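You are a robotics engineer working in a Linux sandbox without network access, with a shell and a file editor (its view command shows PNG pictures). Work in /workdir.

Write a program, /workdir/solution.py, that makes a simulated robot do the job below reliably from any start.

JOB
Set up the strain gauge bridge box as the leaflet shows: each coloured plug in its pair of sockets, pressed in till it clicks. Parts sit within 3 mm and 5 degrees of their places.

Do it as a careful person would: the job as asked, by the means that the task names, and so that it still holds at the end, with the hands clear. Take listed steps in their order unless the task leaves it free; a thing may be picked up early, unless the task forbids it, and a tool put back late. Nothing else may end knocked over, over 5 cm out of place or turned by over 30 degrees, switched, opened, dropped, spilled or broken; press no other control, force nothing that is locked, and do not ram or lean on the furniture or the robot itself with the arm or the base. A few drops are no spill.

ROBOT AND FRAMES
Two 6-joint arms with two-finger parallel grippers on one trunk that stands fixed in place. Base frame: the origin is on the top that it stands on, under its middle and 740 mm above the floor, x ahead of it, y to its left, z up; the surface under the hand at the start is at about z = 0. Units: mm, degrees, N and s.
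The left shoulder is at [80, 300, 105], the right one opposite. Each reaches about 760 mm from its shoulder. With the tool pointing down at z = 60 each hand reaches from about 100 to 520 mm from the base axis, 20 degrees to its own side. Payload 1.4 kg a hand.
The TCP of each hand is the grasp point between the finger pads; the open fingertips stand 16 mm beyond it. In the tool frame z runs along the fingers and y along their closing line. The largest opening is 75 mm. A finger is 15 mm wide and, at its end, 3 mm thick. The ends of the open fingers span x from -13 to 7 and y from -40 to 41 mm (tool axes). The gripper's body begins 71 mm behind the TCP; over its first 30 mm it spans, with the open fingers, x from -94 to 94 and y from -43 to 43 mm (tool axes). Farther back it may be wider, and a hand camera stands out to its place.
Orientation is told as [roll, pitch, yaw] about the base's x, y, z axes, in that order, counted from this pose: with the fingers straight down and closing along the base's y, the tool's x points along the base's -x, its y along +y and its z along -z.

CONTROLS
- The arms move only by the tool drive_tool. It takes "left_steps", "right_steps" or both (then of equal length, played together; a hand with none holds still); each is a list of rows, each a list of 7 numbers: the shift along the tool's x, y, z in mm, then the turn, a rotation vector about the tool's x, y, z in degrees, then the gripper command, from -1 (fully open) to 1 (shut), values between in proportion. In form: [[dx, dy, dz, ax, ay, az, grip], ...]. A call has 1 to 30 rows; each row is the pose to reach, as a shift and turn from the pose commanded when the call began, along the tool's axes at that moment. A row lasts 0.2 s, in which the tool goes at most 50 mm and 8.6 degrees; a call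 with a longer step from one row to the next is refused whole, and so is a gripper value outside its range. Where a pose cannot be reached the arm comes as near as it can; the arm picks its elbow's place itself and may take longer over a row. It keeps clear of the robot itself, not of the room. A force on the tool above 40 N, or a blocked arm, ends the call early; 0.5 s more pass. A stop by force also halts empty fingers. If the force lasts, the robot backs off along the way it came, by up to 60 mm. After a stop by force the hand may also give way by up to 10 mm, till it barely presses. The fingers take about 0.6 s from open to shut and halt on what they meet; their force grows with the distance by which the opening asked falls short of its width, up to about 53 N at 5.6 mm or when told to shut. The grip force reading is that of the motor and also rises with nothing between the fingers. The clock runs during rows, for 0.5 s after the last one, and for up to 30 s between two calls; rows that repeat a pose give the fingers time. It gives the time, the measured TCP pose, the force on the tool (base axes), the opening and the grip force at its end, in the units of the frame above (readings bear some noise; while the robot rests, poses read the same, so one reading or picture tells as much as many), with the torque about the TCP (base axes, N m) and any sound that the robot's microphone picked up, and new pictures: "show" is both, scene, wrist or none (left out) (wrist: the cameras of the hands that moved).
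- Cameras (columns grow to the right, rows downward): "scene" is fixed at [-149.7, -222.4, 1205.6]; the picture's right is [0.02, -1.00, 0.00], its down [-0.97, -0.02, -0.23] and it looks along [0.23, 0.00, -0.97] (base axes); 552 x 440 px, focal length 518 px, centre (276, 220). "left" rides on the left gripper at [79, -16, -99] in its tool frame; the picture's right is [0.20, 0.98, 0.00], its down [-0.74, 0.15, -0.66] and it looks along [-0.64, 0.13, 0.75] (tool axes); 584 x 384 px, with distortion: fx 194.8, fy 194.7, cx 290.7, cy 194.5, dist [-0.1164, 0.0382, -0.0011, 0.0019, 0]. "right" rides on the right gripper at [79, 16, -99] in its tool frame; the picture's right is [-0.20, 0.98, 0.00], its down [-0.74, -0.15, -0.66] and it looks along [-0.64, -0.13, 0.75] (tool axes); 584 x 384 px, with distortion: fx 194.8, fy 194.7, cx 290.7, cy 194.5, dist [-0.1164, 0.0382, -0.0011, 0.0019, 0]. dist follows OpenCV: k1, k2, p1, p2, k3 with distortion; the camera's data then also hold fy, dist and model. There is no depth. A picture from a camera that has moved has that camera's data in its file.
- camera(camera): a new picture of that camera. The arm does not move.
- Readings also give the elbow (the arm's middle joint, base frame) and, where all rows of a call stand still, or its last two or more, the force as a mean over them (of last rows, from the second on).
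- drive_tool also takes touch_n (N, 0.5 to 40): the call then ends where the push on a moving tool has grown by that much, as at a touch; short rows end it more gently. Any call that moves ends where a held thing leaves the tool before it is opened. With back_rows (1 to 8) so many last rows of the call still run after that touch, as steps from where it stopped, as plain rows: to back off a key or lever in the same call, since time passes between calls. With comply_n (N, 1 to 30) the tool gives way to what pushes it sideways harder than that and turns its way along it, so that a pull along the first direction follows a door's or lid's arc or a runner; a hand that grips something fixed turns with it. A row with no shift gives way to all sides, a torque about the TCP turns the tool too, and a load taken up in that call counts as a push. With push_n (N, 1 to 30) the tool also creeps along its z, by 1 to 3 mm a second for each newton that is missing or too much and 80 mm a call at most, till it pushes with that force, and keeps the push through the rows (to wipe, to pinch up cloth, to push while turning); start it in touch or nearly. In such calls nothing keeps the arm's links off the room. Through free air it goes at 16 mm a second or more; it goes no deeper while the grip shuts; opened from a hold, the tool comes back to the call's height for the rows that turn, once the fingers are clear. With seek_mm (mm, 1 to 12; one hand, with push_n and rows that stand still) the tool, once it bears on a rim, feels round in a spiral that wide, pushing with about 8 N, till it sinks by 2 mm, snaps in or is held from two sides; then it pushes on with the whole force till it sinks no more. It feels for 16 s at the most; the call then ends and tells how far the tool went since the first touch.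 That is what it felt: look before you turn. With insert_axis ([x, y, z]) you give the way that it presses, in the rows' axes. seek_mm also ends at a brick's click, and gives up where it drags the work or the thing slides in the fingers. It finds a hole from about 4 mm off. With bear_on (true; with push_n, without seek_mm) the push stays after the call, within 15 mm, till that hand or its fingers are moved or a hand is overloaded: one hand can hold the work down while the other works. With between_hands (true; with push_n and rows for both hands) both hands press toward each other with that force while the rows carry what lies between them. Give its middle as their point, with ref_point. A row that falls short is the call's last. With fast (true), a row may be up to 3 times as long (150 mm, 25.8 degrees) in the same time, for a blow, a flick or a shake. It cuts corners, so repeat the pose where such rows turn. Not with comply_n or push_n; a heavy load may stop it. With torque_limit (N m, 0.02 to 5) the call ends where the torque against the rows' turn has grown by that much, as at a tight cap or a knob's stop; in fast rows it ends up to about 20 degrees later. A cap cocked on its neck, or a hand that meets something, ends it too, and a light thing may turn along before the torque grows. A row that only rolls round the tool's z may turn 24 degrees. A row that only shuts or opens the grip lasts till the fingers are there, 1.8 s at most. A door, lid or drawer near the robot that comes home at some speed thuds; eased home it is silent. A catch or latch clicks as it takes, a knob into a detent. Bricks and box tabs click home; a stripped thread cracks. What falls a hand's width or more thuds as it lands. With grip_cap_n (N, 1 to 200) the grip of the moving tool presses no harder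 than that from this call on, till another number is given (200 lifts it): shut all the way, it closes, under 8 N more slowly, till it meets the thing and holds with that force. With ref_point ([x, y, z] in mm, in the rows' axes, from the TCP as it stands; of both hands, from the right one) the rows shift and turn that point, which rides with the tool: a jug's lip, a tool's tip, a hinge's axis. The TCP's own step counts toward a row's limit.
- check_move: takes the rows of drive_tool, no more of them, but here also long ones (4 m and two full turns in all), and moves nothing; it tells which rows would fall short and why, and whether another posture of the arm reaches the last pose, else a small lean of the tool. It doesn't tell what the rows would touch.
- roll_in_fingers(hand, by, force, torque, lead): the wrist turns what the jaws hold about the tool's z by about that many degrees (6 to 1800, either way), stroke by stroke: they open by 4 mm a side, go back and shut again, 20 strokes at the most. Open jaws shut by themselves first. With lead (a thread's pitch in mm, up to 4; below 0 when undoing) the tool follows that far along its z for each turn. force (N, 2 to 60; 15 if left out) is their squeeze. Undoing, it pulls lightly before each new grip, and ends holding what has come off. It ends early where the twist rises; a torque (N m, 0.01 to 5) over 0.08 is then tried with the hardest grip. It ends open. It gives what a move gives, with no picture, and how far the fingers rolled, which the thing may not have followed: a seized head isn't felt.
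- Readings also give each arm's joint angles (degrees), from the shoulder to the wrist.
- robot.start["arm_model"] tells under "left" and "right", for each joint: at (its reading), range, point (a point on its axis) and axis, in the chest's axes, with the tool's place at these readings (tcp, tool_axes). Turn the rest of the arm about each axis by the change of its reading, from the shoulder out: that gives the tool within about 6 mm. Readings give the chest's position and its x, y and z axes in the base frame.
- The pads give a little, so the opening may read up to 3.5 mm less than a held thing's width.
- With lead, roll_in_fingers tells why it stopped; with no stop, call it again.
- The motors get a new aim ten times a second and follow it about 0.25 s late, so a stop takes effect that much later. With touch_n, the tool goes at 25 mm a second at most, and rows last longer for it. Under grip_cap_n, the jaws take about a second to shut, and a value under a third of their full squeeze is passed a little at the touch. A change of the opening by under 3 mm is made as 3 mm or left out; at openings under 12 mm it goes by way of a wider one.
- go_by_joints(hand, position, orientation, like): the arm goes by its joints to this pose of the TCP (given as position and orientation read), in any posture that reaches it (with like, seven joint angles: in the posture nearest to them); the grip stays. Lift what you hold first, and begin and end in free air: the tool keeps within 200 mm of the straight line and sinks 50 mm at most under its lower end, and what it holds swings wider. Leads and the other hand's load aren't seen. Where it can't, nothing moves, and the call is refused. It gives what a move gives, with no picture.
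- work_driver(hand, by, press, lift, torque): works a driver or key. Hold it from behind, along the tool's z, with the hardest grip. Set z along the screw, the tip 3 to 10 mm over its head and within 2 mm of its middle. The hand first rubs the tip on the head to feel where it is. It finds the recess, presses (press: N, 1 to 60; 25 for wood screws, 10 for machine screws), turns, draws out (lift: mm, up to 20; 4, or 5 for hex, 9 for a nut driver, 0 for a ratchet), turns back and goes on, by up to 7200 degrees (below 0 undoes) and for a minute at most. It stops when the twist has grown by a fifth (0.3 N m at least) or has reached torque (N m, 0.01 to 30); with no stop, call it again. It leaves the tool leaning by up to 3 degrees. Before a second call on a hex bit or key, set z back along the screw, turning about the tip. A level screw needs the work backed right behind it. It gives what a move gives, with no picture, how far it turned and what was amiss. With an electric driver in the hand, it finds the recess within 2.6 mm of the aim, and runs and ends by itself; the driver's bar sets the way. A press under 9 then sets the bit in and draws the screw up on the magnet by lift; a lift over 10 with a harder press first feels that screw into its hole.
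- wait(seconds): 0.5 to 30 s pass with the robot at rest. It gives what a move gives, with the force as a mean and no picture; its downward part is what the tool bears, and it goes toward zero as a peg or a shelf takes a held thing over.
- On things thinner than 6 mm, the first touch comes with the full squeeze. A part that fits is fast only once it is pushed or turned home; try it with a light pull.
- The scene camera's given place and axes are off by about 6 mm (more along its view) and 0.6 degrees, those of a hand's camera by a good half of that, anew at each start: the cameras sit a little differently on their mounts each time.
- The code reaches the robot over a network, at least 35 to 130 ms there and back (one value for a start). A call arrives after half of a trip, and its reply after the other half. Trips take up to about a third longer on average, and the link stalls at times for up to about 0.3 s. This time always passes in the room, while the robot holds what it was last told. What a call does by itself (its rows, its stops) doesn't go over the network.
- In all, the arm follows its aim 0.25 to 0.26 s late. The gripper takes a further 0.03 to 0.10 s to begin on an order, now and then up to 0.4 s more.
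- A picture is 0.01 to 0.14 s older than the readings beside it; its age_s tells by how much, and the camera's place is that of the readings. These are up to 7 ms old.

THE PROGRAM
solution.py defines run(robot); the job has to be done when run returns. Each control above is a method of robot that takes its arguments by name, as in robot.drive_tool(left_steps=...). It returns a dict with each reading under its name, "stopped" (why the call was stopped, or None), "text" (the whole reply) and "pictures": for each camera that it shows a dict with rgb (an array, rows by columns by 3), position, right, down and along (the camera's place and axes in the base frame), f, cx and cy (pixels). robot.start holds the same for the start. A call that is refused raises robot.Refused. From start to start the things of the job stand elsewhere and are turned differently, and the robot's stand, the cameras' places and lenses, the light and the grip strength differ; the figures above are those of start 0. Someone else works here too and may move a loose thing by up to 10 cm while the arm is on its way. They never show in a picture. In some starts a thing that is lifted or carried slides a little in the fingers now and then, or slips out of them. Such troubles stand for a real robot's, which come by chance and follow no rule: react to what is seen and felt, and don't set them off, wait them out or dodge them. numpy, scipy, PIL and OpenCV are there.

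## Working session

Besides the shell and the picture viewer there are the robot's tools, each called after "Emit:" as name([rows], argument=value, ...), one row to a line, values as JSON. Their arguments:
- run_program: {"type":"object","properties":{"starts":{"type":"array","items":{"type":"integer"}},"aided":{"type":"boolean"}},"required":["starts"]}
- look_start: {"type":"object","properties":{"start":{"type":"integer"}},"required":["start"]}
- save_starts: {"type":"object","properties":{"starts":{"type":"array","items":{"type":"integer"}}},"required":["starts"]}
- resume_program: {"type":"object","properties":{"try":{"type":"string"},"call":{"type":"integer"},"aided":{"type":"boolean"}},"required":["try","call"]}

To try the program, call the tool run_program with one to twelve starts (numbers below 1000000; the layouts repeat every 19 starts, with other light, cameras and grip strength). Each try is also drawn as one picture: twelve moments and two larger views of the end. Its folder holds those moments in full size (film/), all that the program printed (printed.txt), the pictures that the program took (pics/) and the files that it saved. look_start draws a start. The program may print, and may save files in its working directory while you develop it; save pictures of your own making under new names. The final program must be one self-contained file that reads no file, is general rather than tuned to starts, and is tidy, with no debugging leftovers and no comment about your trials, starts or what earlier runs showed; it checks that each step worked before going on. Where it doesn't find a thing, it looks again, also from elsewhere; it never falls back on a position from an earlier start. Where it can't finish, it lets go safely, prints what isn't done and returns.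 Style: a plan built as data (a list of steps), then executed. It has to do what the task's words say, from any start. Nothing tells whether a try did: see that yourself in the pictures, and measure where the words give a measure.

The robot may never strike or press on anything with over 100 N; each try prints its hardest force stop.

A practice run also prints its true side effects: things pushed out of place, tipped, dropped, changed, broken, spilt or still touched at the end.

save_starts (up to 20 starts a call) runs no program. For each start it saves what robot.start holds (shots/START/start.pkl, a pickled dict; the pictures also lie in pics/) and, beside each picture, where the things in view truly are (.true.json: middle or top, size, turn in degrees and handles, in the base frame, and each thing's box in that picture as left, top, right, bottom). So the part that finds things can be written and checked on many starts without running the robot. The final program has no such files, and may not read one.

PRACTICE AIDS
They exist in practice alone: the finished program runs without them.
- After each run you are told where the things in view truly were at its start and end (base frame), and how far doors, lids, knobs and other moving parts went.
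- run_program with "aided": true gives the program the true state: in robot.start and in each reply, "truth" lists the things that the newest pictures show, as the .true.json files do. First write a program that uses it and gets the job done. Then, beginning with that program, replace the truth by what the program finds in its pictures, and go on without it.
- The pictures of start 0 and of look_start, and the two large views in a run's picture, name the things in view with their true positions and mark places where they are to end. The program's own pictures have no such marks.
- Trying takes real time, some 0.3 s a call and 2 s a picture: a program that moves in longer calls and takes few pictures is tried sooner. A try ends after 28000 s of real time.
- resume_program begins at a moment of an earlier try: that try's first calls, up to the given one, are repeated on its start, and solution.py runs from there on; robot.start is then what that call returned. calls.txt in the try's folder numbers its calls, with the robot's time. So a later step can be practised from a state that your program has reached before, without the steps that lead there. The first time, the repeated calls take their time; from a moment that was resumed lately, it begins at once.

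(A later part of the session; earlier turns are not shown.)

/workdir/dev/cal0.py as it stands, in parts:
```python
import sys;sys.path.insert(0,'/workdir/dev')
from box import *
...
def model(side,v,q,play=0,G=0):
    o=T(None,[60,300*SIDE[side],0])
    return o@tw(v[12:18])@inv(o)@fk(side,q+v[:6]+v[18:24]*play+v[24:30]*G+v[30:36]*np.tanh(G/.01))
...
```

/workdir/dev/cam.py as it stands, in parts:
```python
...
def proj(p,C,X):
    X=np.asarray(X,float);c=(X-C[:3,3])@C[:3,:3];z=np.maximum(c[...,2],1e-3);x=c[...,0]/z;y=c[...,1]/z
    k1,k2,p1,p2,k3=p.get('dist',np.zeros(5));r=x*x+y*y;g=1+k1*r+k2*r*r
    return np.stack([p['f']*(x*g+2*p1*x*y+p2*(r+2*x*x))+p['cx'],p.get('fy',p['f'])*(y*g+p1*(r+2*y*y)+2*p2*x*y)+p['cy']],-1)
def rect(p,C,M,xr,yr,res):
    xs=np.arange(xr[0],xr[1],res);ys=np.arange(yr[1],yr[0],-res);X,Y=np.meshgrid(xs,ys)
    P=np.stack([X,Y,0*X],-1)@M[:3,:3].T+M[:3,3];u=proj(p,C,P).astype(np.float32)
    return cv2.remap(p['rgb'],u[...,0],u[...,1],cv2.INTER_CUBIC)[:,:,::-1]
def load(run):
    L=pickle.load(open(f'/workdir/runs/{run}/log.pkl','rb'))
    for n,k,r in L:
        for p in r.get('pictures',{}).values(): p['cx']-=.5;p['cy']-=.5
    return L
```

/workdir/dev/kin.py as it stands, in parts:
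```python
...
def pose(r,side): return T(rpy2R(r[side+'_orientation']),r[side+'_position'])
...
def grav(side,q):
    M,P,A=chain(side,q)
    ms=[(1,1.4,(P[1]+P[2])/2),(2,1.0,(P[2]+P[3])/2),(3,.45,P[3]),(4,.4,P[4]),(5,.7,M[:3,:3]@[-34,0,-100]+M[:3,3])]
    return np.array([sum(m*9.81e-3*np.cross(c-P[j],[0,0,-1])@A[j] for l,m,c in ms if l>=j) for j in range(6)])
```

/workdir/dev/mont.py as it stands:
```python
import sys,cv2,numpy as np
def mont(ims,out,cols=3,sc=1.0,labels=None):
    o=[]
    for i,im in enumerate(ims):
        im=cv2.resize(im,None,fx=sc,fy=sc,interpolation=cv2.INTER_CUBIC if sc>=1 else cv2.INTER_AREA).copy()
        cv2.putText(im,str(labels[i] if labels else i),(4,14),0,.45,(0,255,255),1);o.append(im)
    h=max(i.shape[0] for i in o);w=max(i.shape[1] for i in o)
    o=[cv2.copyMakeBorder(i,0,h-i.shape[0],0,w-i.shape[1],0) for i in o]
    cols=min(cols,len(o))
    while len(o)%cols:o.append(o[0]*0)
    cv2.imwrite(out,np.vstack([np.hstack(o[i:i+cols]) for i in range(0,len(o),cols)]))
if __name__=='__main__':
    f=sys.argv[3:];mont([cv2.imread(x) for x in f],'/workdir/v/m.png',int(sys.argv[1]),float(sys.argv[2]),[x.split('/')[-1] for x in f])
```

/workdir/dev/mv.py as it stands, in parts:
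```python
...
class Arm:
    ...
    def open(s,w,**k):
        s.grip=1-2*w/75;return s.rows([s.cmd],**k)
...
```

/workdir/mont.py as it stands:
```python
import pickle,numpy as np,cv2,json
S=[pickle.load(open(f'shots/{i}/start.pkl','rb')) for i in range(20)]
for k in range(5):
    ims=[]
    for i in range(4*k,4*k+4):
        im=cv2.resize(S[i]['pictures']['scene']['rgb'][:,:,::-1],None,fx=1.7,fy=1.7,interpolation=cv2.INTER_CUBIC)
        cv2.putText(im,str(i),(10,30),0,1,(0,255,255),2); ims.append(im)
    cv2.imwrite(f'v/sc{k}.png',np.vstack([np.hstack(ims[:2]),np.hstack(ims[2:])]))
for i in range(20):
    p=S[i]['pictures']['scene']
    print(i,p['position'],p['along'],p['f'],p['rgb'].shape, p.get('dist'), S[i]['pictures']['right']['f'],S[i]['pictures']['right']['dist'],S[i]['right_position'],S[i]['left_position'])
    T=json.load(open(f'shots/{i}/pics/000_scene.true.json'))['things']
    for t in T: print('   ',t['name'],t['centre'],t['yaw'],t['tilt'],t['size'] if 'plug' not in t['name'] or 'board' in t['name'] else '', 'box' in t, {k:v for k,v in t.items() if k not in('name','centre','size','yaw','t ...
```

View /workdir/v/m.png

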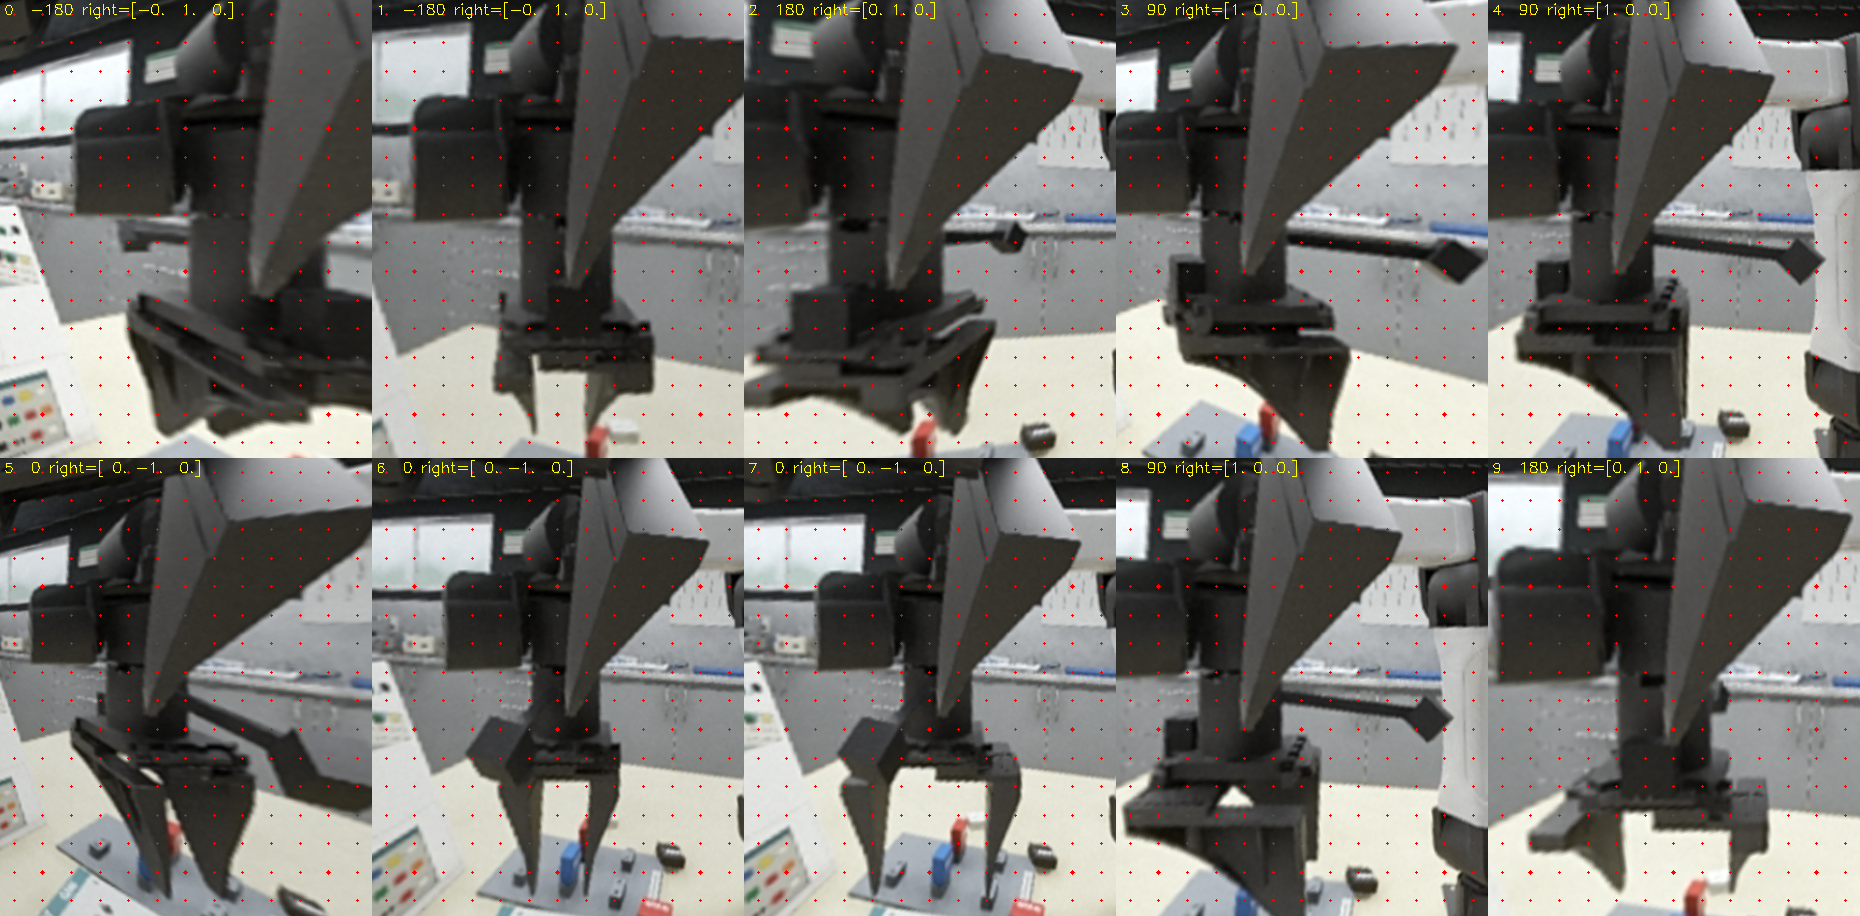

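```bash
cd /workdir
cat > t.py <<'E'
import sys;sys.path.insert(0,'dev')
from cal0 import *
from mont import mont
CAL=pickle.load(open('dev/cal0.pkl','rb'))
ims=[]
for run,side in (('005_start16','right'),('005_start6','left')):
  L=load(run)
  for n,k,r in L:
    if r.get('tag')=='finger' and side in r['pictures']:
        p=r['pictures'][side];w=r[side+'_opening'];print(w,end=' ')
        if 40<w<70 or 10<w<20 or (len(ims)%3==0 and ims and side=='right') or len(ims)==6: continue
        im=cv2.resize(p['rgb'][130:310,170:440,::-1] if side=='right' else p['rgb'][130:310,140:410,::-1],None,fx=2.3,fy=2.3,interpolation=cv2.INTER_CUBIC)
        for s in(-1,1):
            for x,z in((7,16),(-8,16),(7,0),(7,-55)):
                u=(proj(p,CAL[run,side][1],[x,s*w/2,z])-[170 if side=='right' else 140,130]+.5)*2.3-.5;cv2.circle(im,tuple(u.round().astype(int)),2,(0,0,255),-1)
        ims.append(im)
run='004_start9';L=load(run);side='right'
def tp(r,side): q=ik(side,pose(r,side));return model(side,CAL[run,side][0],q,0,grav(side,q))
for c,z in (((310,90),22),((310,-400),22),((285,-158),48)):
  st=[]
  for n,k,r in L[4:54]:
    if side in r['pictures'] and n!='camera':
        p=r['pictures'][side];C=tp(r,side)@CAL[run,side][1]
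        if np.linalg.norm(C[:2,3]-c)>260:continue
        p=dict(p);p['rgb']=p['rgb'].copy();p['rgb'][150:,170:440]=0
        im=rect(p,C,T(rz(-90),[*c,z]),(-155,155),(-115,115),.5).astype(np.float32);im[im.sum(2)<5]=np.nan;st.append(im)
  im=np.nan_to_num(np.nanmedian(st,0)).astype(np.uint8)
  for x in range(-150,151,25):
    for y in range(-100,101,25): cv2.circle(im,((x+155)*2,(115-y)*2),1,(0,255,0),-1)
  ims.append(im)
mont(ims,'v/m.png',3)
E
python3 t.py 2>&1 | grep -v -i warn
```

```text
  im=np.nan_to_num(np.nanmedian(st,0)).astype(np.uint8)
75.0 55.1 34.0 16.0 0.0 75.0 75.0 55.0 34.0 16.0 0.0 75.0 
```

View /workdir/v/m.png

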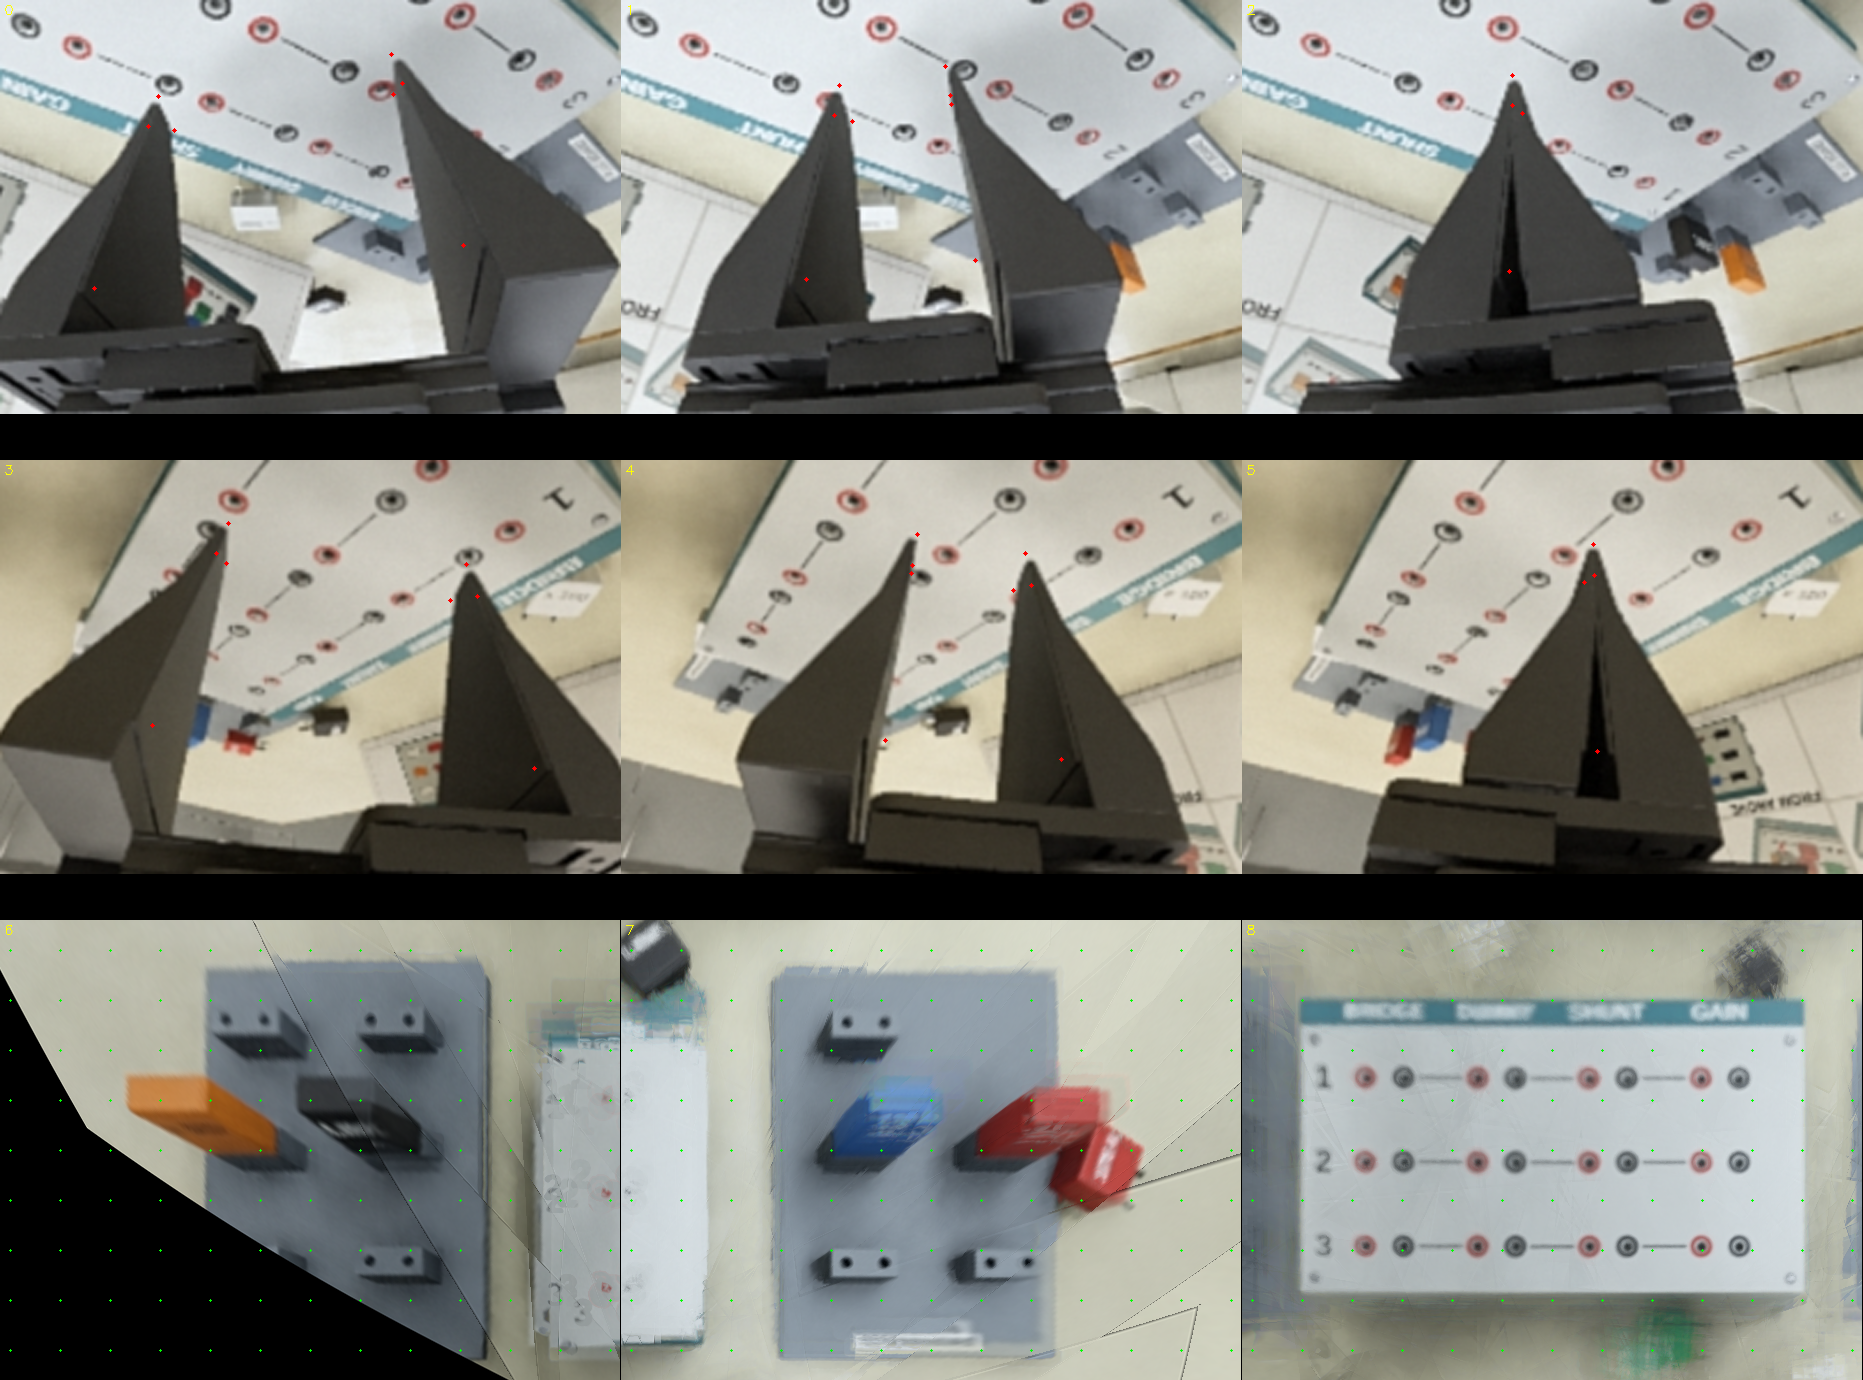

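```bash
cd /workdir
mkdir -p src; cat > src/a_geometry.py <<'E'
"""Sets up the strain gauge bridge box as its leaflet shows.

The arms first calibrate themselves on the printed sockets of the box and map
the table with their hand cameras. Each plug is then brought to its sockets,
if need be by way of a free spot or an empty holder where the grip is changed,
and pressed in till it clicks.

Units are mm, degrees and N. Poses are 4 x 4 matrices in a frame close to the
robot's base frame, in which the table is z = 0.
"""
import itertools
from dataclasses import dataclass

import cv2
import numpy as np
from scipy.optimize import least_squares


class Setback(Exception):
    """A step did not work; it may work after a new look."""


# ---------------------------------------------------------------- geometry

UP = np.array([0.0, 0.0, 1.0])


def rx(angle):
    c, s = np.cos(np.radians(angle)), np.sin(np.radians(angle))
    return np.array([[1, 0, 0], [0, c, -s], [0, s, c]])


def ry(angle):
    c, s = np.cos(np.radians(angle)), np.sin(np.radians(angle))
    return np.array([[c, 0, s], [0, 1, 0], [-s, 0, c]])


def rz(angle):
    c, s = np.cos(np.radians(angle)), np.sin(np.radians(angle))
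    return np.array([[c, -s, 0], [s, c, 0], [0, 0, 1]])


def frame(rotation, position=(0, 0, 0)):
    pose = np.eye(4)
    pose[:3, :3], pose[:3, 3] = rotation, position
    return pose


def shift(x, y, z):
    return frame(np.eye(3), (x, y, z))


def inv(pose):
    return frame(pose[:3, :3].T, -pose[:3, :3].T @ pose[:3, 3])


def apply(pose, points):
    return np.asarray(points, float) @ pose[:3, :3].T + pose[:3, 3]


def twist(vector):
    """The pose made of a shift and a rotation vector."""
    return frame(cv2.Rodrigues(np.radians(vector[3:]))[0], vector[:3])


def untwist(pose):
    turn = cv2.Rodrigues(np.ascontiguousarray(pose[:3, :3]))[0]
    return np.concatenate([pose[:3, 3], np.degrees(turn.ravel())])


def norm(vectors):
    return np.linalg.norm(vectors, axis=-1)


def heading(vector):
    return np.degrees(np.arctan2(vector[1], vector[0]))


def grid(*axes):
    return np.stack(np.meshgrid(*axes, indexing="ij"), -1).reshape(-1, len(axes)).astype(float)


E
cat > src/b_things.py <<'E'
# ---------------------------------------------------------------- the kit

# A plug's frame: the middle of its body, x across both pins, z away from them.
PLUG_HALF = np.array([17.0, 8.0, 16.0])
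PIN_X, PIN_LENGTH = 9.5, 14.0
PIN_TIP = np.array([0, 0, -PLUG_HALF[2] - PIN_LENGTH])

# Box, boards and leaflet: on the table under the middle, y away from the reader.
BOX_TOP = 48.0
ROWS = {1: 34.0, 2: -8.0, 3: -50.0}
COLUMNS = {"bridge": -84.0, "dummy": -28.0, "shunt": 28.0, "gain": 84.0}
SOCKETS = np.array([[x + side * PIN_X, y, BOX_TOP]
                    for y in ROWS.values() for x in COLUMNS.values() for side in (-1, 1)])
BOARD_HALF = np.array([75.0, 105.0, 3.0])
HOLDER_HALF = np.array([16.0, 6.0, 8.0])
HOLDER_TOP = 22.0
HOLDERS = [(x, y) for y in (-58.0, 2.0, 62.0) for x in (-36.0, 36.0)]


E
cat > src/c_arm.py <<'E'
# ---------------------------------------------------------------- the arms

UPPER_ARM, FOREARM, WRIST = 264.0, (245.0, 60.0), 74.0
WRIST_TO_TCP = np.array([44.04, 0.0, 166.3])
TOOL_DOWN = np.diag([-1.0, 1.0, -1.0])
FULL_OPENING = 75.0
LINK_MASS = np.array([1.4, 1.0, 0.45, 0.4, 0.7])
GEAR_PLAY = np.array([0.14, 0.01, 0.01, 0.02, 0.05, 0.05])
SAG_PER_NM = np.array([0.0, 0.04, 0.1, 0.25, 0.5, 0.0])


class Arm:
    """One arm: its kinematics, their errors as calibrated, and its motion."""

    def __init__(self, robot, side):
        self.robot, self.side = robot, side
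        self.sign = 1.0 if side == "left" else -1.0
        self.foot = np.array([60.0, 300.0 * self.sign, 0.0])
        self.limits = np.delete(robot.start["arm_model"][side]["range"], 2, axis=0)
        self.reply = robot.start
        self.joints = self.command = self.inverse(self.read_pose())
        self.travel_sense = np.zeros(6)
        self.opening = FULL_OPENING
        self.given_mount = inv(self.read_pose()) @ camera_pose(robot.start["pictures"][side])
        self.set_errors(np.zeros(18))

    def set_errors(self, errors):
        """Joint offsets, then the errors of the camera's mount and of the arm's foot."""
        self.errors = errors
        self.mount = self.given_mount @ twist(errors[6:12])
        self.stand = shift(*self.foot) @ twist(errors[12:]) @ shift(*-self.foot)

    def chain(self, q):
        """The tool's pose, and a point and the axis of each joint, of a faultless arm."""
        s = self.sign
        turn = rz(-s * q[0])
        across = turn[:, 1]
        base = self.foot + 105 * UP
        shoulder = base + 20 * turn[:, 0]
        elbow = shoulder + turn @ ry(q[1])[:, 2] * UPPER_ARM
        knuckle = elbow + turn @ ry(q[1] + q[2] - 90) @ [FOREARM[0], 0, FOREARM[1]]
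        turn = turn @ ry(q[1] + q[2] + q[3] - 180)
        wrist = knuckle - WRIST * turn[:, 2]
        hand = turn @ rx(s * (q[4] - 90))
        tool = hand @ rz(s * q[5]) @ TOOL_DOWN
        return (frame(tool, wrist + tool @ WRIST_TO_TCP),
                np.array([base, shoulder, elbow, knuckle, wrist, wrist]),
                np.array([-s * UP, across, across, across, s * turn[:, 0], s * hand[:, 2]]))

    def inverse(self, pose):
        """The joints that bring a faultless arm to a pose, or None."""
        wrist = pose[:3, 3] - pose[:3, :3] @ WRIST_TO_TCP - self.foot - 105 * UP
        azimuth = heading(wrist)
        hand = rz(-azimuth) @ pose[:3, :3] @ TOOL_DOWN
        pitch = np.arctan2(hand[0, 2], hand[2, 2])
        yaw = np.arcsin(np.clip(-hand[1, 2], -1, 1))
        roll = np.arctan2(hand[1, 0], hand[1, 1])
        out = np.hypot(wrist[0], wrist[1]) - 20 + WRIST * np.sin(pitch)
        height = wrist[2] + WRIST * np.cos(pitch)
        forearm = np.hypot(*FOREARM)
        cosine = (out ** 2 + height ** 2 - UPPER_ARM ** 2 - forearm ** 2) / (2 * UPPER_ARM * forearm)
        if abs(cosine) > 1:
            return None
        bend = np.arccos(cosine)
        shoulder = np.arctan2(out, height) - np.arctan2(forearm * np.sin(bend), UPPER_ARM + forearm * cosine)
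        elbow = bend + np.arctan2(FOREARM[1], FOREARM[0])
        knuckle = (pitch - shoulder - elbow) % (2 * np.pi) - np.pi
        angles = [shoulder, elbow, knuckle, np.pi / 2 + self.sign * yaw, self.sign * roll]
        return np.array([-self.sign * azimuth, *np.degrees(angles)])

    def deviation(self, q):
        """How far the links stand from their motors: offsets, and sag under their weight."""
        tool, points, axes = self.chain(q)
        middles = np.array([points[1:3].mean(0), points[2:4].mean(0), points[3], points[4],
                            apply(tool, [-34, 0, -100])])
        carried = np.triu(np.ones((6, 5)), -1) * LINK_MASS * 9.81e-3
        lever = carried @ middles - carried.sum(1)[:, None] * points
        return self.errors[:6] + SAG_PER_NM * (lever[:, 0] * axes[:, 1] - lever[:, 1] * axes[:, 0])

    def tool_at(self, q, sense=0.0):
        return self.stand @ self.chain(q + self.deviation(q) - GEAR_PLAY * sense)[0]

    def solve(self, pose, spare=5.0):
        """The motor angles for a true pose of the tool, or None if it is out of reach."""
        links = self.inverse(inv(self.stand) @ pose)
        if links is None or links[2] < 20 + 2 * spare:
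            return None
        q = links - self.deviation(links - self.errors[:6])
        low, high = np.minimum(q, links), np.maximum(q, links)
        return q if (low > self.limits[:, 0] + spare).all() and (high < self.limits[:, 1] - spare).all() else None

    @property
    def tool(self):
        return self.tool_at(self.joints, self.travel_sense)

    def read(self, name):
        return self.reply[f"{self.side}_{name}"]

    def read_pose(self):
        roll, pitch, yaw = self.read("orientation")
        return frame(rz(yaw) @ ry(pitch) @ rx(roll) @ TOOL_DOWN, self.read("position"))

    def take_reply(self, reply):
        self.reply = reply
        joints = self.inverse(self.read_pose())
        if joints is None:
            joints = np.delete(self.read("joint angles"), 2)
        self.travel_sense = np.clip(self.travel_sense + (joints - self.joints) / 0.2, -1, 1)
        self.joints = joints

    def rows_to(self, path, pace):
        """Cuts a path of joint angles into rows of at most `pace` mm."""
        rows, start = [], self.command
        for goal in path:
            count = 1
            while True:
                part = np.linspace(start, goal, count + 1)
                poses = [self.chain(q)[0] for q in part]
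                steps = np.array([untwist(inv(a) @ b) for a, b in zip(poses, poses[1:])])
                excess = max(norm(steps[:, :3]).max() / pace, norm(steps[:, 3:]).max() / min(8.0, pace))
                if excess <= 1:
                    break
                count = int(count * excess) + 1
            rows += list(part[1:])
            start = goal
        return rows

    def drive(self, path, pace=40.0, **options):
        """Follows a path of joint angles; raises Setback if the call ends short of it."""
        rows = self.rows_to(path, pace)
        grip = float(1 - 2 * self.opening / FULL_OPENING)
        for first in range(0, len(rows), 20):
            part = rows[first:first + 20]
            origin = inv(self.chain(self.command)[0])
            steps = [untwist(origin @ self.chain(q)[0]).tolist() + [grip] for q in part]
            self.take_reply(self.robot.drive_tool(**{f"{self.side}_steps": steps}, **options))
            self.command = part[-1]
            short = [text for key, text in self.reply.items() if "out of reach" in key]
            if self.reply["stopped"] or short:
                reason = self.reply["stopped"] or short[0]
                self.rest_here()
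                raise Setback(f"the {self.side} arm stopped: {reason}")

    def rest_here(self):
        """Makes the present pose the commanded one."""
        self.command = self.joints
        try:
            self.take_reply(self.robot.go_by_joints(
                hand=self.side, position=self.read("position"), orientation=self.read("orientation"),
                like=self.read("joint angles")))
        except self.robot.Refused:
            pass

    def straight(self, goal, pace=12.0, trim=0.0, **options):
        """Moves the tool along a line; `trim` is added to the motors' aim."""
        start = self.tool_at(self.command - trim)
        move = untwist(inv(start) @ goal)
        count = int(norm(move[:3]) / pace) + 1
        path = [self.solve(start @ twist(move * (i + 1) / count), spare=0.5) for i in range(count)]
        if any(q is None for q in path):
            raise Setback(f"the {self.side} arm cannot follow a straight line there")
        self.drive([q + trim for q in path], pace * 1.2, **options)

    def settle(self, goal, within, tries=5):
        """Makes up for the joints' friction till the tool is at the goal; gives the trim."""
        aim = self.solve(goal, spare=0.5)
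        if aim is None:
            raise Setback(f"the {self.side} arm cannot reach there")
        for _ in range(tries):
            if norm(self.tool[:3, 3] - goal[:3, 3]) < within:
                break
            lag = aim + GEAR_PLAY * self.travel_sense - self.joints
            self.drive([aim + np.clip(self.command + 0.9 * lag - aim, -1.2, 1.2)])
        return self.command - aim

    def grip(self, opening, **options):
        self.opening = opening
        self.drive([self.command], **options)

    def look(self):
        picture = self.robot.camera(camera=self.side)["pictures"][self.side]
        return View(picture, self.tool @ self.mount, self.tool, self.read("opening"))


E
cat > src/d_view.py <<'E'
# ---------------------------------------------------------------- pictures

def camera_pose(picture):
    left, _, right = np.linalg.svd(np.array([picture["right"], picture["down"], picture["along"]]).T)
    return frame(left @ right, picture["position"])


def hand_solids(opening):
    """The corners of the convex parts of a hand, in its tool frame."""
    levels = [(15.5, -7, 6, 0, 3), (-5, -19, 8, 0, 8), (-33, -42, 11, 1, 21), (-56, -76, 14, 2, 25)]
    solids = []
    for side in (-1, 1):
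        rings = [grid((back, front), (side * (opening / 2 + inner), side * (opening / 2 + outer)), [z])
                 for z, back, front, inner, outer in levels]
        solids += [np.vstack(pair) for pair in zip(rings, rings[1:])]
        solids.append(grid((-100, 14), (side * (opening / 2 + 2), side * (opening / 2 + 25)), (-54, -66)))
    return solids + [grid((-100, 8), (-46, 46), (-56, -90)), grid((-75, -13), (-31, 31), (-90, -135))]


class View:
    """A picture with the camera's pose; the hand that carries the camera is masked out."""

    def __init__(self, picture, pose, tool=None, opening=0.0):
        self.rgb = np.asarray(picture["rgb"], np.float32)
        self.pose = pose
        self.focal = np.array([picture["f"], picture.get("fy", picture["f"])])
        self.centre = np.array([picture["cx"], picture["cy"]]) - 0.5
        self.dist = np.array(picture.get("dist", np.zeros(5)), float)
        self.free = np.ones(self.rgb.shape[:2], np.uint8)
        if tool is not None:
            for solid in hand_solids(opening):
                self.cover(self.free, apply(tool, solid))

    def cover(self, mask, corners):
        """Blanks a convex solid in a mask of this picture."""
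        pixels, ahead = self.project(corners, widest=4.0)
        if ahead.sum() > 2:
            hull = cv2.convexHull(np.round(pixels[ahead]).astype(np.int32))
            cv2.fillConvexPoly(mask, hull, 0)
            cv2.polylines(mask, [hull], True, 0, 3)

    def project(self, points, pose=None, widest=2.2):
        """The pixels of points, and whether they lie ahead of the lens."""
        pose = self.pose if pose is None else pose
        local = (np.asarray(points, float) - pose[:3, 3]) @ pose[:3, :3]
        depth = np.maximum(local[..., 2], 1.0)
        x, y = local[..., 0] / depth, local[..., 1] / depth
        ahead = (depth > 10) & (x * x + y * y < widest ** 2)
        r = np.minimum(x * x + y * y, 5.0)
        k1, k2, p1, p2, k3 = self.dist
        scale = 1 + r * (k1 + r * (k2 + r * k3)) + 2 * (p1 * y + p2 * x) * ahead
        return np.stack([x * scale + p2 * r, y * scale + p1 * r], -1) * self.focal + self.centre, ahead

    def on_level(self, pixels, height, pose=None):
        """Where the rays of pixels meet a level plane."""
        pose = self.pose if pose is None else pose
        bent = ((pixels - self.centre) / self.focal).reshape(-1, 1, 2)
        flat = cv2.undistortPointsIter(bent, np.eye(3), self.dist, None, None, (3, 30, 1e-6))[:, 0]
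        rays = np.c_[flat, np.ones(len(flat))] @ pose[:3, :3].T
        points = pose[:3, 3] + rays * ((height - pose[2, 3]) / np.minimum(rays[:, 2:], -1e-3))
        return points.reshape(*np.shape(pixels)[:-1], 3)

    def plan(self, pose, half, step):
        """The picture laid onto the xy plane of a pose: colours, where they are valid, and places."""
        xs, ys = (np.arange(-h, h + step / 2, step) for h in half)
        places = apply(pose, grid(xs, ys, [0])).reshape(len(xs), len(ys), 3)
        pixels, ahead = self.project(places)
        return sample(self.rgb, pixels), ahead & (sample(self.free, pixels) > 0), places


def sample(image, pixels):
    """An image's values at any array of pixels; zero outside it."""
    flat = pixels.reshape(-1, 2).astype(np.float32)
    padded = np.zeros((-(-len(flat) // 256) * 256 or 256, 2), np.float32)
    padded[:len(flat)] = np.clip(flat, -9, 9999)
    values = cv2.remap(image, padded.reshape(-1, 256, 2), None, cv2.INTER_LINEAR)
    return values.reshape(len(padded), -1)[:len(flat)].reshape(pixels.shape[:-1] + image.shape[2:])


E
cat > src/e_sockets.py <<'E'
# ---------------------------------------------------------------- the sockets

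def socket_shade(radius):
    """Brightness round a socket's middle: hole, metal bush, printed ring, panel."""
    return np.interp(radius, [1.8, 2.2, 3.6, 4.0, 5.4, 5.8], [40, 160, 160, 55, 55, 200]).astype(np.float32)


def resect(view, camera, points, pixels):
    """The camera pose that shows points at pixels, its covariance and the points' misses."""
    def misses(move):
        return np.r_[(view.project(points, camera @ twist(move))[0] - pixels).ravel() / 0.15, move / 30]

    fit = least_squares(misses, np.zeros(6), loss="soft_l1", f_scale=2.0)
    return camera @ twist(fit.x), np.linalg.inv(fit.jac.T @ fit.jac), 0.15 * norm(fit.fun[:-6].reshape(-1, 2))


def measure_sockets(view, camera, reach):
    """Numbers and exact pixels of the sockets that show near where a camera (box frame) expects them."""
    numbers, found = [], []
    rim = np.array([rz(a)[:, 0] for a in range(0, 360, 30)]) * 7
    for number, socket in enumerate(SOCKETS):
        outline, ahead = view.project(socket + rim, camera)
        (x0, y0), (x1, y1) = np.floor(outline.min(0)).astype(int), np.ceil(outline.max(0)).astype(int) + 1
        height, width = view.free.shape
        if (not ahead.all() or min(x0, y0, width - x1, height - y1) < reach
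                or cv2.contourArea(outline.astype(np.float32)) < 35 or view.free[y0:y1, x0:x1].mean() < 0.9):
            continue
        fine = np.stack(np.meshgrid(np.arange(x0 * 3, x1 * 3), np.arange(y0 * 3, y1 * 3)), -1) / 3 - 1 / 3
        model = socket_shade(norm(view.on_level(fine, BOX_TOP, camera) - socket))
        model = cv2.GaussianBlur(cv2.resize(model, (x1 - x0, y1 - y0), interpolation=cv2.INTER_AREA), (0, 0), 0.7)
        patch = np.ascontiguousarray(view.rgb[y0 - reach:y1 + reach, x0 - reach:x1 + reach, 1])
        match = cv2.matchTemplate(patch, model, cv2.TM_CCOEFF_NORMED)
        _, best, _, (x, y) = cv2.minMaxLoc(match)
        if best > 0.75 and 0 < min(x, y) and max(x, y) < 2 * reach:
            before, after = match[[y, y - 1], [x - 1, x]], match[[y, y + 1], [x + 1, x]]
            peak = np.array([x, y]) - reach + 0.5 * (before - after) / (before + after - 2 * best - 1e-9)
            numbers.append(number)
            found.append(view.project(socket, camera)[0] + peak)
    return np.array(numbers, int), np.array(found).reshape(-1, 2)


def find_rings(view, around, half):
    """Places, at the height of the box's top, of whatever looks like a socket, and how red it is."""
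    colours, valid, places = view.plan(around @ shift(0, 0, BOX_TOP), half, 0.8)
    model = cv2.GaussianBlur(socket_shade(np.hypot(*np.mgrid[-11:12, -11:12]) * 0.8), (0, 0), 1.6)
    green = cv2.GaussianBlur(colours[..., 1], (0, 0), 1.0)
    match = cv2.matchTemplate(np.pad(green, 11, mode="edge"), model, cv2.TM_CCOEFF_NORMED)
    darker = cv2.blur(green, (11, 11)) < 0.93 * cv2.blur(green, (25, 25))
    match *= darker & (cv2.erode(valid.astype(np.uint8), np.ones((13, 13))) > 0)
    peaks = np.argwhere((match > 0.6) & (match == cv2.dilate(match, np.ones((15, 15)))))
    peaks = tuple(peaks[np.argsort(-match[tuple(peaks.T)])[:120]].T)
    tint = cv2.blur(colours, (13, 13))[peaks] + 1
    return places[peaks], np.log(tint[:, 0] / tint[:, 1])


def match_socket_grid(rings, redness):
    """The best assignment of rings to sockets that spans the whole grid: socket and ring numbers."""
    spots, model = rings[:, :2] @ [1, 1j], SOCKETS[:, :2] @ [1, 1j]
    terms = np.c_[np.ones(len(model)), SOCKETS[:, :2], SOCKETS[:, :1] * SOCKETS[:, :2] / 100]
    gaps = spots[None] - spots[:, None]
    best = None
    for red, black in np.argwhere((abs(abs(gaps) / (2 * PIN_X) - 1) < 0.3) & (redness[:, None] > redness + 0.08)):
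        along = gaps[red, black] / (2 * PIN_X)
        for first in range(0, len(model), 2):
            guess = rigid = spots[red] + (model - model[first]) * along
            for radius, slack in ((60, 9), (100, 7), (150, 6), (250, 5), (250, 3)):
                distance = abs(guess[:, None] - spots)
                hit = (distance.min(1) < slack) & (abs(model - model[first]) < radius)
                if hit.sum() < 4:
                    break
                nearest = distance.argmin(1)[hit]
                used = terms[hit]
                guess = rigid + terms @ np.linalg.solve(used.T @ used + np.diag([0, 30, 30, 300, 300]),
                                                        used.T @ (spots[nearest] - rigid[hit]))
            else:
                spans = np.ptp(SOCKETS[hit], axis=0)
                if hit.sum() >= 13 and spans[0] > 140 and spans[1] > 80 and (best is None or hit.sum() > len(best[0])):
                    best = np.flatnonzero(hit), nearest
    return best


def sight_box(view, around, half):
    """The camera's pose in the frame of the still empty box and its covariance, or None."""
    rings, redness = find_rings(view, around, half)
    match = match_socket_grid(rings, redness)
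    if match is None:
        return None
    sockets, rings = SOCKETS[match[0]], rings[match[1]]
    turn = rz(np.angle(np.vdot((sockets - sockets.mean(0))[:, :2] @ [1, 1j], rings[:, :2] @ [1, 1j]), deg=True))
    box = frame(turn, rings.mean(0) - turn @ sockets.mean(0))
    camera = resect(view, inv(box) @ view.pose, sockets, view.project(rings)[0])[0]
    for reach in (3, 2):
        numbers, pixels = measure_sockets(view, camera, reach)
        if len(numbers) < 10:
            return None
        camera, covariance, misses = resect(view, camera, SOCKETS[numbers], pixels)
    return (camera, covariance) if np.median(misses) < 0.4 else None


@dataclass
class Sighting:
    """The box as one hand camera saw it from one posture."""
    joints: np.ndarray
    sense: np.ndarray
    camera: np.ndarray
    covariance: np.ndarray


ERROR_SPREAD = np.array([0.1, 0.7, 1.0, 3, 3, 3, 4, 4, 4, 0.3, 0.3, 0.3, 10, 4, 4, 0.3, 1.0, 1.0])
ARM_NOISE = np.diag([0.4, 0.4, 0.4, 0.08, 0.08, 0.08]) ** 2


def fit_arm_errors(arm, sightings, box, box_known):
    """Calibrates an arm; gives the box's pose and how badly each sighting fits."""
    weights = [np.linalg.cholesky(np.linalg.inv(s.covariance + ARM_NOISE)).T for s in sightings]

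    def moved_box(values):
        return box @ frame(rz(values[20]), (values[18], values[19], 0))

    def misses(values):
        arm.set_errors(values[:18])
        place = moved_box(values)
        rows = [w @ untwist(inv(place @ s.camera) @ arm.tool_at(s.joints, s.sense) @ arm.mount)
                for w, s in zip(weights, sightings)]
        return np.concatenate(rows + [values[:18] / ERROR_SPREAD, values[18:] / (0.01 if box_known else 100)])

    fit = least_squares(misses, np.r_[arm.errors, 0, 0, 0], method="lm")
    return moved_box(fit.x), norm(misses(fit.x)[:-21].reshape(-1, 6))


E
cat > build.sh <<'E'
#!/bin/sh
cd /workdir; cat src/*.py > dev/core.py
E
chmod +x build.sh; ./build.sh
cat > dev/log.py <<'E'
import pickle,time,cv2,numpy as np
class Log:
    """Wraps the robot and keeps every call and reply."""
    def __init__(s,robot): s.r=robot;s.start=robot.start;s.Refused=robot.Refused;s.L=[('start',{},robot.start)];s.tag='';s.f=open('trace.txt','w');s.time=0;s.truth=robot.start.get('truth')
    def __getattr__(s,n):
        f=getattr(s.r,n)
        def g(**k):
            t=time.time();r=f(**k);r2=dict(r);r2['real']=time.time()-t;r2['tag']=s.tag;s.L.append((n,k,r2));s.time=r.get('time',s.time);s.truth=r.get('truth',s.truth);return r
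        return g
    def say(s,*a): print(f'[{len(s.L)-1} {s.time:.0f}s]',*a,file=s.f,flush=True)
    def save(s): pickle.dump(s.L,open('log.pkl','wb'))
E
cat > dev/aid.py <<'E'
from core import *
import core,pickle
from log import Log
np.set_printoptions(precision=2,suppress=True,linewidth=200)
def tpose(t):
    R=rz(t['yaw'])@rx(t['tilt'])
    if t['name'].endswith('plug'): return frame(R,np.array(t['centre'])+7*R[:,2])
    return frame(R,[*t['centre'][:2],0])
def tbox(truth): return tpose([t for t in truth if t['name']=='bridge box'][0])
_look=Arm.look
def look(self):
    v=_look(self)
    if hasattr(self.robot,'L'): self.robot.L[-1][2]['view']=dict(side=self.side,pose=v.pose,tool=self.tool,opening=self.read('opening'),joints=self.joints,errors=self.errors.copy())
    return v
Arm.look=look
def load(run): return pickle.load(open(f'/workdir/runs/{run}/log.pkl','rb'))
def mkview(r):
    d=r['view'];return View(r['pictures'][d['side']],d['pose'],d['tool'],d['opening'])
HOME=np.array([-20,-10,90,75,90,0.])
def calib(r,arm,box):
    S=[];az=heading(box[:3,3]-arm.foot)
    for roll,lean,dist,tilt in ((0,0,260,15),(-50,-20,220,10),(-105,-25,230,10),(-95,0,190,30),(-20,20,190,25),(20,-20,200,0),(60,0,180,35),(105,25,230,10),(50,25,260,20)):
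        for t in range(tilt,70,5):
            R=rz(az)@ry(-t)@rx(lean)@TOOL_DOWN@rz(roll);d=R@[-.3,.1*arm.sign,.95]
            M=frame(R,box[:3,3]+48*UP-d*dist-R@arm.mount[:3,3]);M[2,3]=max(M[2,3],120);q=arm.solve(M)
            if q is not None:break
        else: continue
        arm.drive([q,q]);v=arm.look();x=sight_box(v,box,(190,140))
        if x: S.append(Sighting(arm.joints,arm.travel_sense,*x))
    b,m=fit_arm_errors(arm,S,box,True);r.say('cal',arm.side,len(S),m,arm.errors)
E
cat > solution.py <<'E'
import sys;sys.path.insert(0,'/workdir/dev')
from aid import *
def run(robot):
    r=Log(robot)
    try: body(r)
    finally: r.save()
def body(r):
    a=Arm(r,'right');a.rest_here();B=tbox(r.truth);T0=r.truth
    a.drive([a.command+[0,-15,5,0,0,0]]);calib(r,a,B)
    def rep(t,M): r.say(t,(a.tool-M)[:3,3],untwist(inv(M)@a.tool)[3:],'F',a.read('contact_force'),'dq',a.command-a.joints,a.read('opening'),[(k,v) for k,v in a.reply.items() if not k.startswith(('left','right','chest')) and k not in('stopped','text','time','truth','pictures')])
    P=tpose([t for t in T0 if t['name'].startswith('blue')][0])
    G=frame(TOOL_DOWN@rz(180),(0,0,14))
    M=P@G
    if a.solve(M) is None: G=G@frame(rz(180));M=P@G
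    a.opening=36;a.drive([a.solve(shift(0,0,60)@M)]);a.straight(shift(0,0,30)@M);a.look();a.straight(M);a.settle(M,.6);rep('at',M);a.look()
    a.grip(0);rep('grip',M);a.look()
    for z in (3,6,10,15,25,60): a.straight(shift(0,0,z)@M);rep(f'lift{z}',M)
    a.look()
    S=B@shift(-28,34,48+16)@G
    a.drive([a.solve(shift(0,0,40)@S)]);r.tag='hover'
    for dx,dy in((6,0),(3,0),(2,0),(1,0),(-1,0),(-2,0),(-3,0),(0,3),(0,2),(0,1),(0,-1),(0,-2),(0,-3),(0,0)):
        M=shift(dx,dy,0)@S;a.straight(shift(0,0,24)@M);a.straight(shift(0,0,17)@M);tr=a.settle(shift(0,0,17)@M,.4);rep(f'hover {dx} {dy}',S);a.look()
        for z in ((12,8) if (dx,dy) not in((0,0),(6,0)) else (14,12,10,8,6,4,2,0,-2,-4,-6,-8,-10,-12)[:9 if dx else 14]):
            a.straight(shift(0,0,z)@M,pace=3,trim=tr);rep(f'   z{z}',S)
    a.look();a.straight(M,trim=tr);rep('relax',S);a.grip(30);rep('open',S);a.straight(shift(0,0,50)@M);a.look()
    r.say([t for t in r.truth if t['name'].startswith(('blue','bridge'))])
E
```

```text
(no output)
```

Emit:
run_program(starts=[9], aided=true)

```text
start 9: the program ran to its end; ended at 165 s after 191 calls; force stops 0; side effects: none; picture: runs/006_start9/film.png
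truly, at the start (base frame, mm): bridge box middle [285.0, -155.0, 24.0], turned -90.0 degrees; black link plug middle [312.0, 54.0, 31.0], turned -90.0 degrees; blue dummy plug middle [312.0, -364.0, 31.0], turned -90.0 degrees; yellow shunt plug middle [203.0, 90.0, 14.0], turned 126.0 degrees; white gain plug middle [417.0, -99.0, 8.0], turned 115.0 degrees; black link plug middle [409.0, -260.0, 8.0], turned 127.0 degrees; green dummy plug middle [180.0, -210.0, 8.0], turned 176.0 degrees; red shunt plug middle [301.0, -495.0, 11.0], turned 158.0 degrees; orange gain plug middle [312.0, 126.0, 31.0], turned -90.0 degrees; black link plug middle [152.0, -12.0, 8.0], turned -141.0 degrees; red shunt plug middle [312.0, -436.0, 31.0], turned -90.0 degrees; white gain plug middle [165.0, -303.0, 8.0], turned 4.0 degrees; resistor board middle [310.0, -400.0, 11.0], turned -90.0 degrees; leaflet middle [563.0, -146.0, 133.0], turned -92.0 degrees; plug board middle [310.0, 90.0, 11.0], turned -90.0 degrees
truly, at the end (base frame, mm): bridge box middle [285.0, -155.0, 24.0], turned -90.0 degrees; black link plug middle [312.0, 54.0, 31.0], turned -90.0 degrees; blue dummy plug middle [319.0, -128.0, 62.0], turned -90.0 degrees; yellow shunt plug middle [203.0, 90.0, 14.0], turned 126.0 degrees; white gain plug middle [417.0, -99.0, 8.0], turned 115.0 degrees; black link plug middle [409.0, -260.0, 8.0], turned 127.0 degrees; green dummy plug middle [180.0, -210.0, 8.0], turned 176.0 degrees; red shunt plug middle [301.0, -496.0, 10.0], turned 160.0 degrees; orange gain plug middle [312.0, 126.0, 31.0], turned -90.0 degrees; black link plug middle [152.0, -12.0, 8.0], turned -141.0 degrees; red shunt plug middle [311.0, -436.0, 31.0], turned -90.0 degrees; leaflet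 middle [563.0, -146.0, 133.0], turned -92.0 degrees; plug board middle [310.0, 90.0, 11.0], turned -90.0 degrees; resistor board middle [308.0, -400.0, 11.0], turned -90.0 degrees
```

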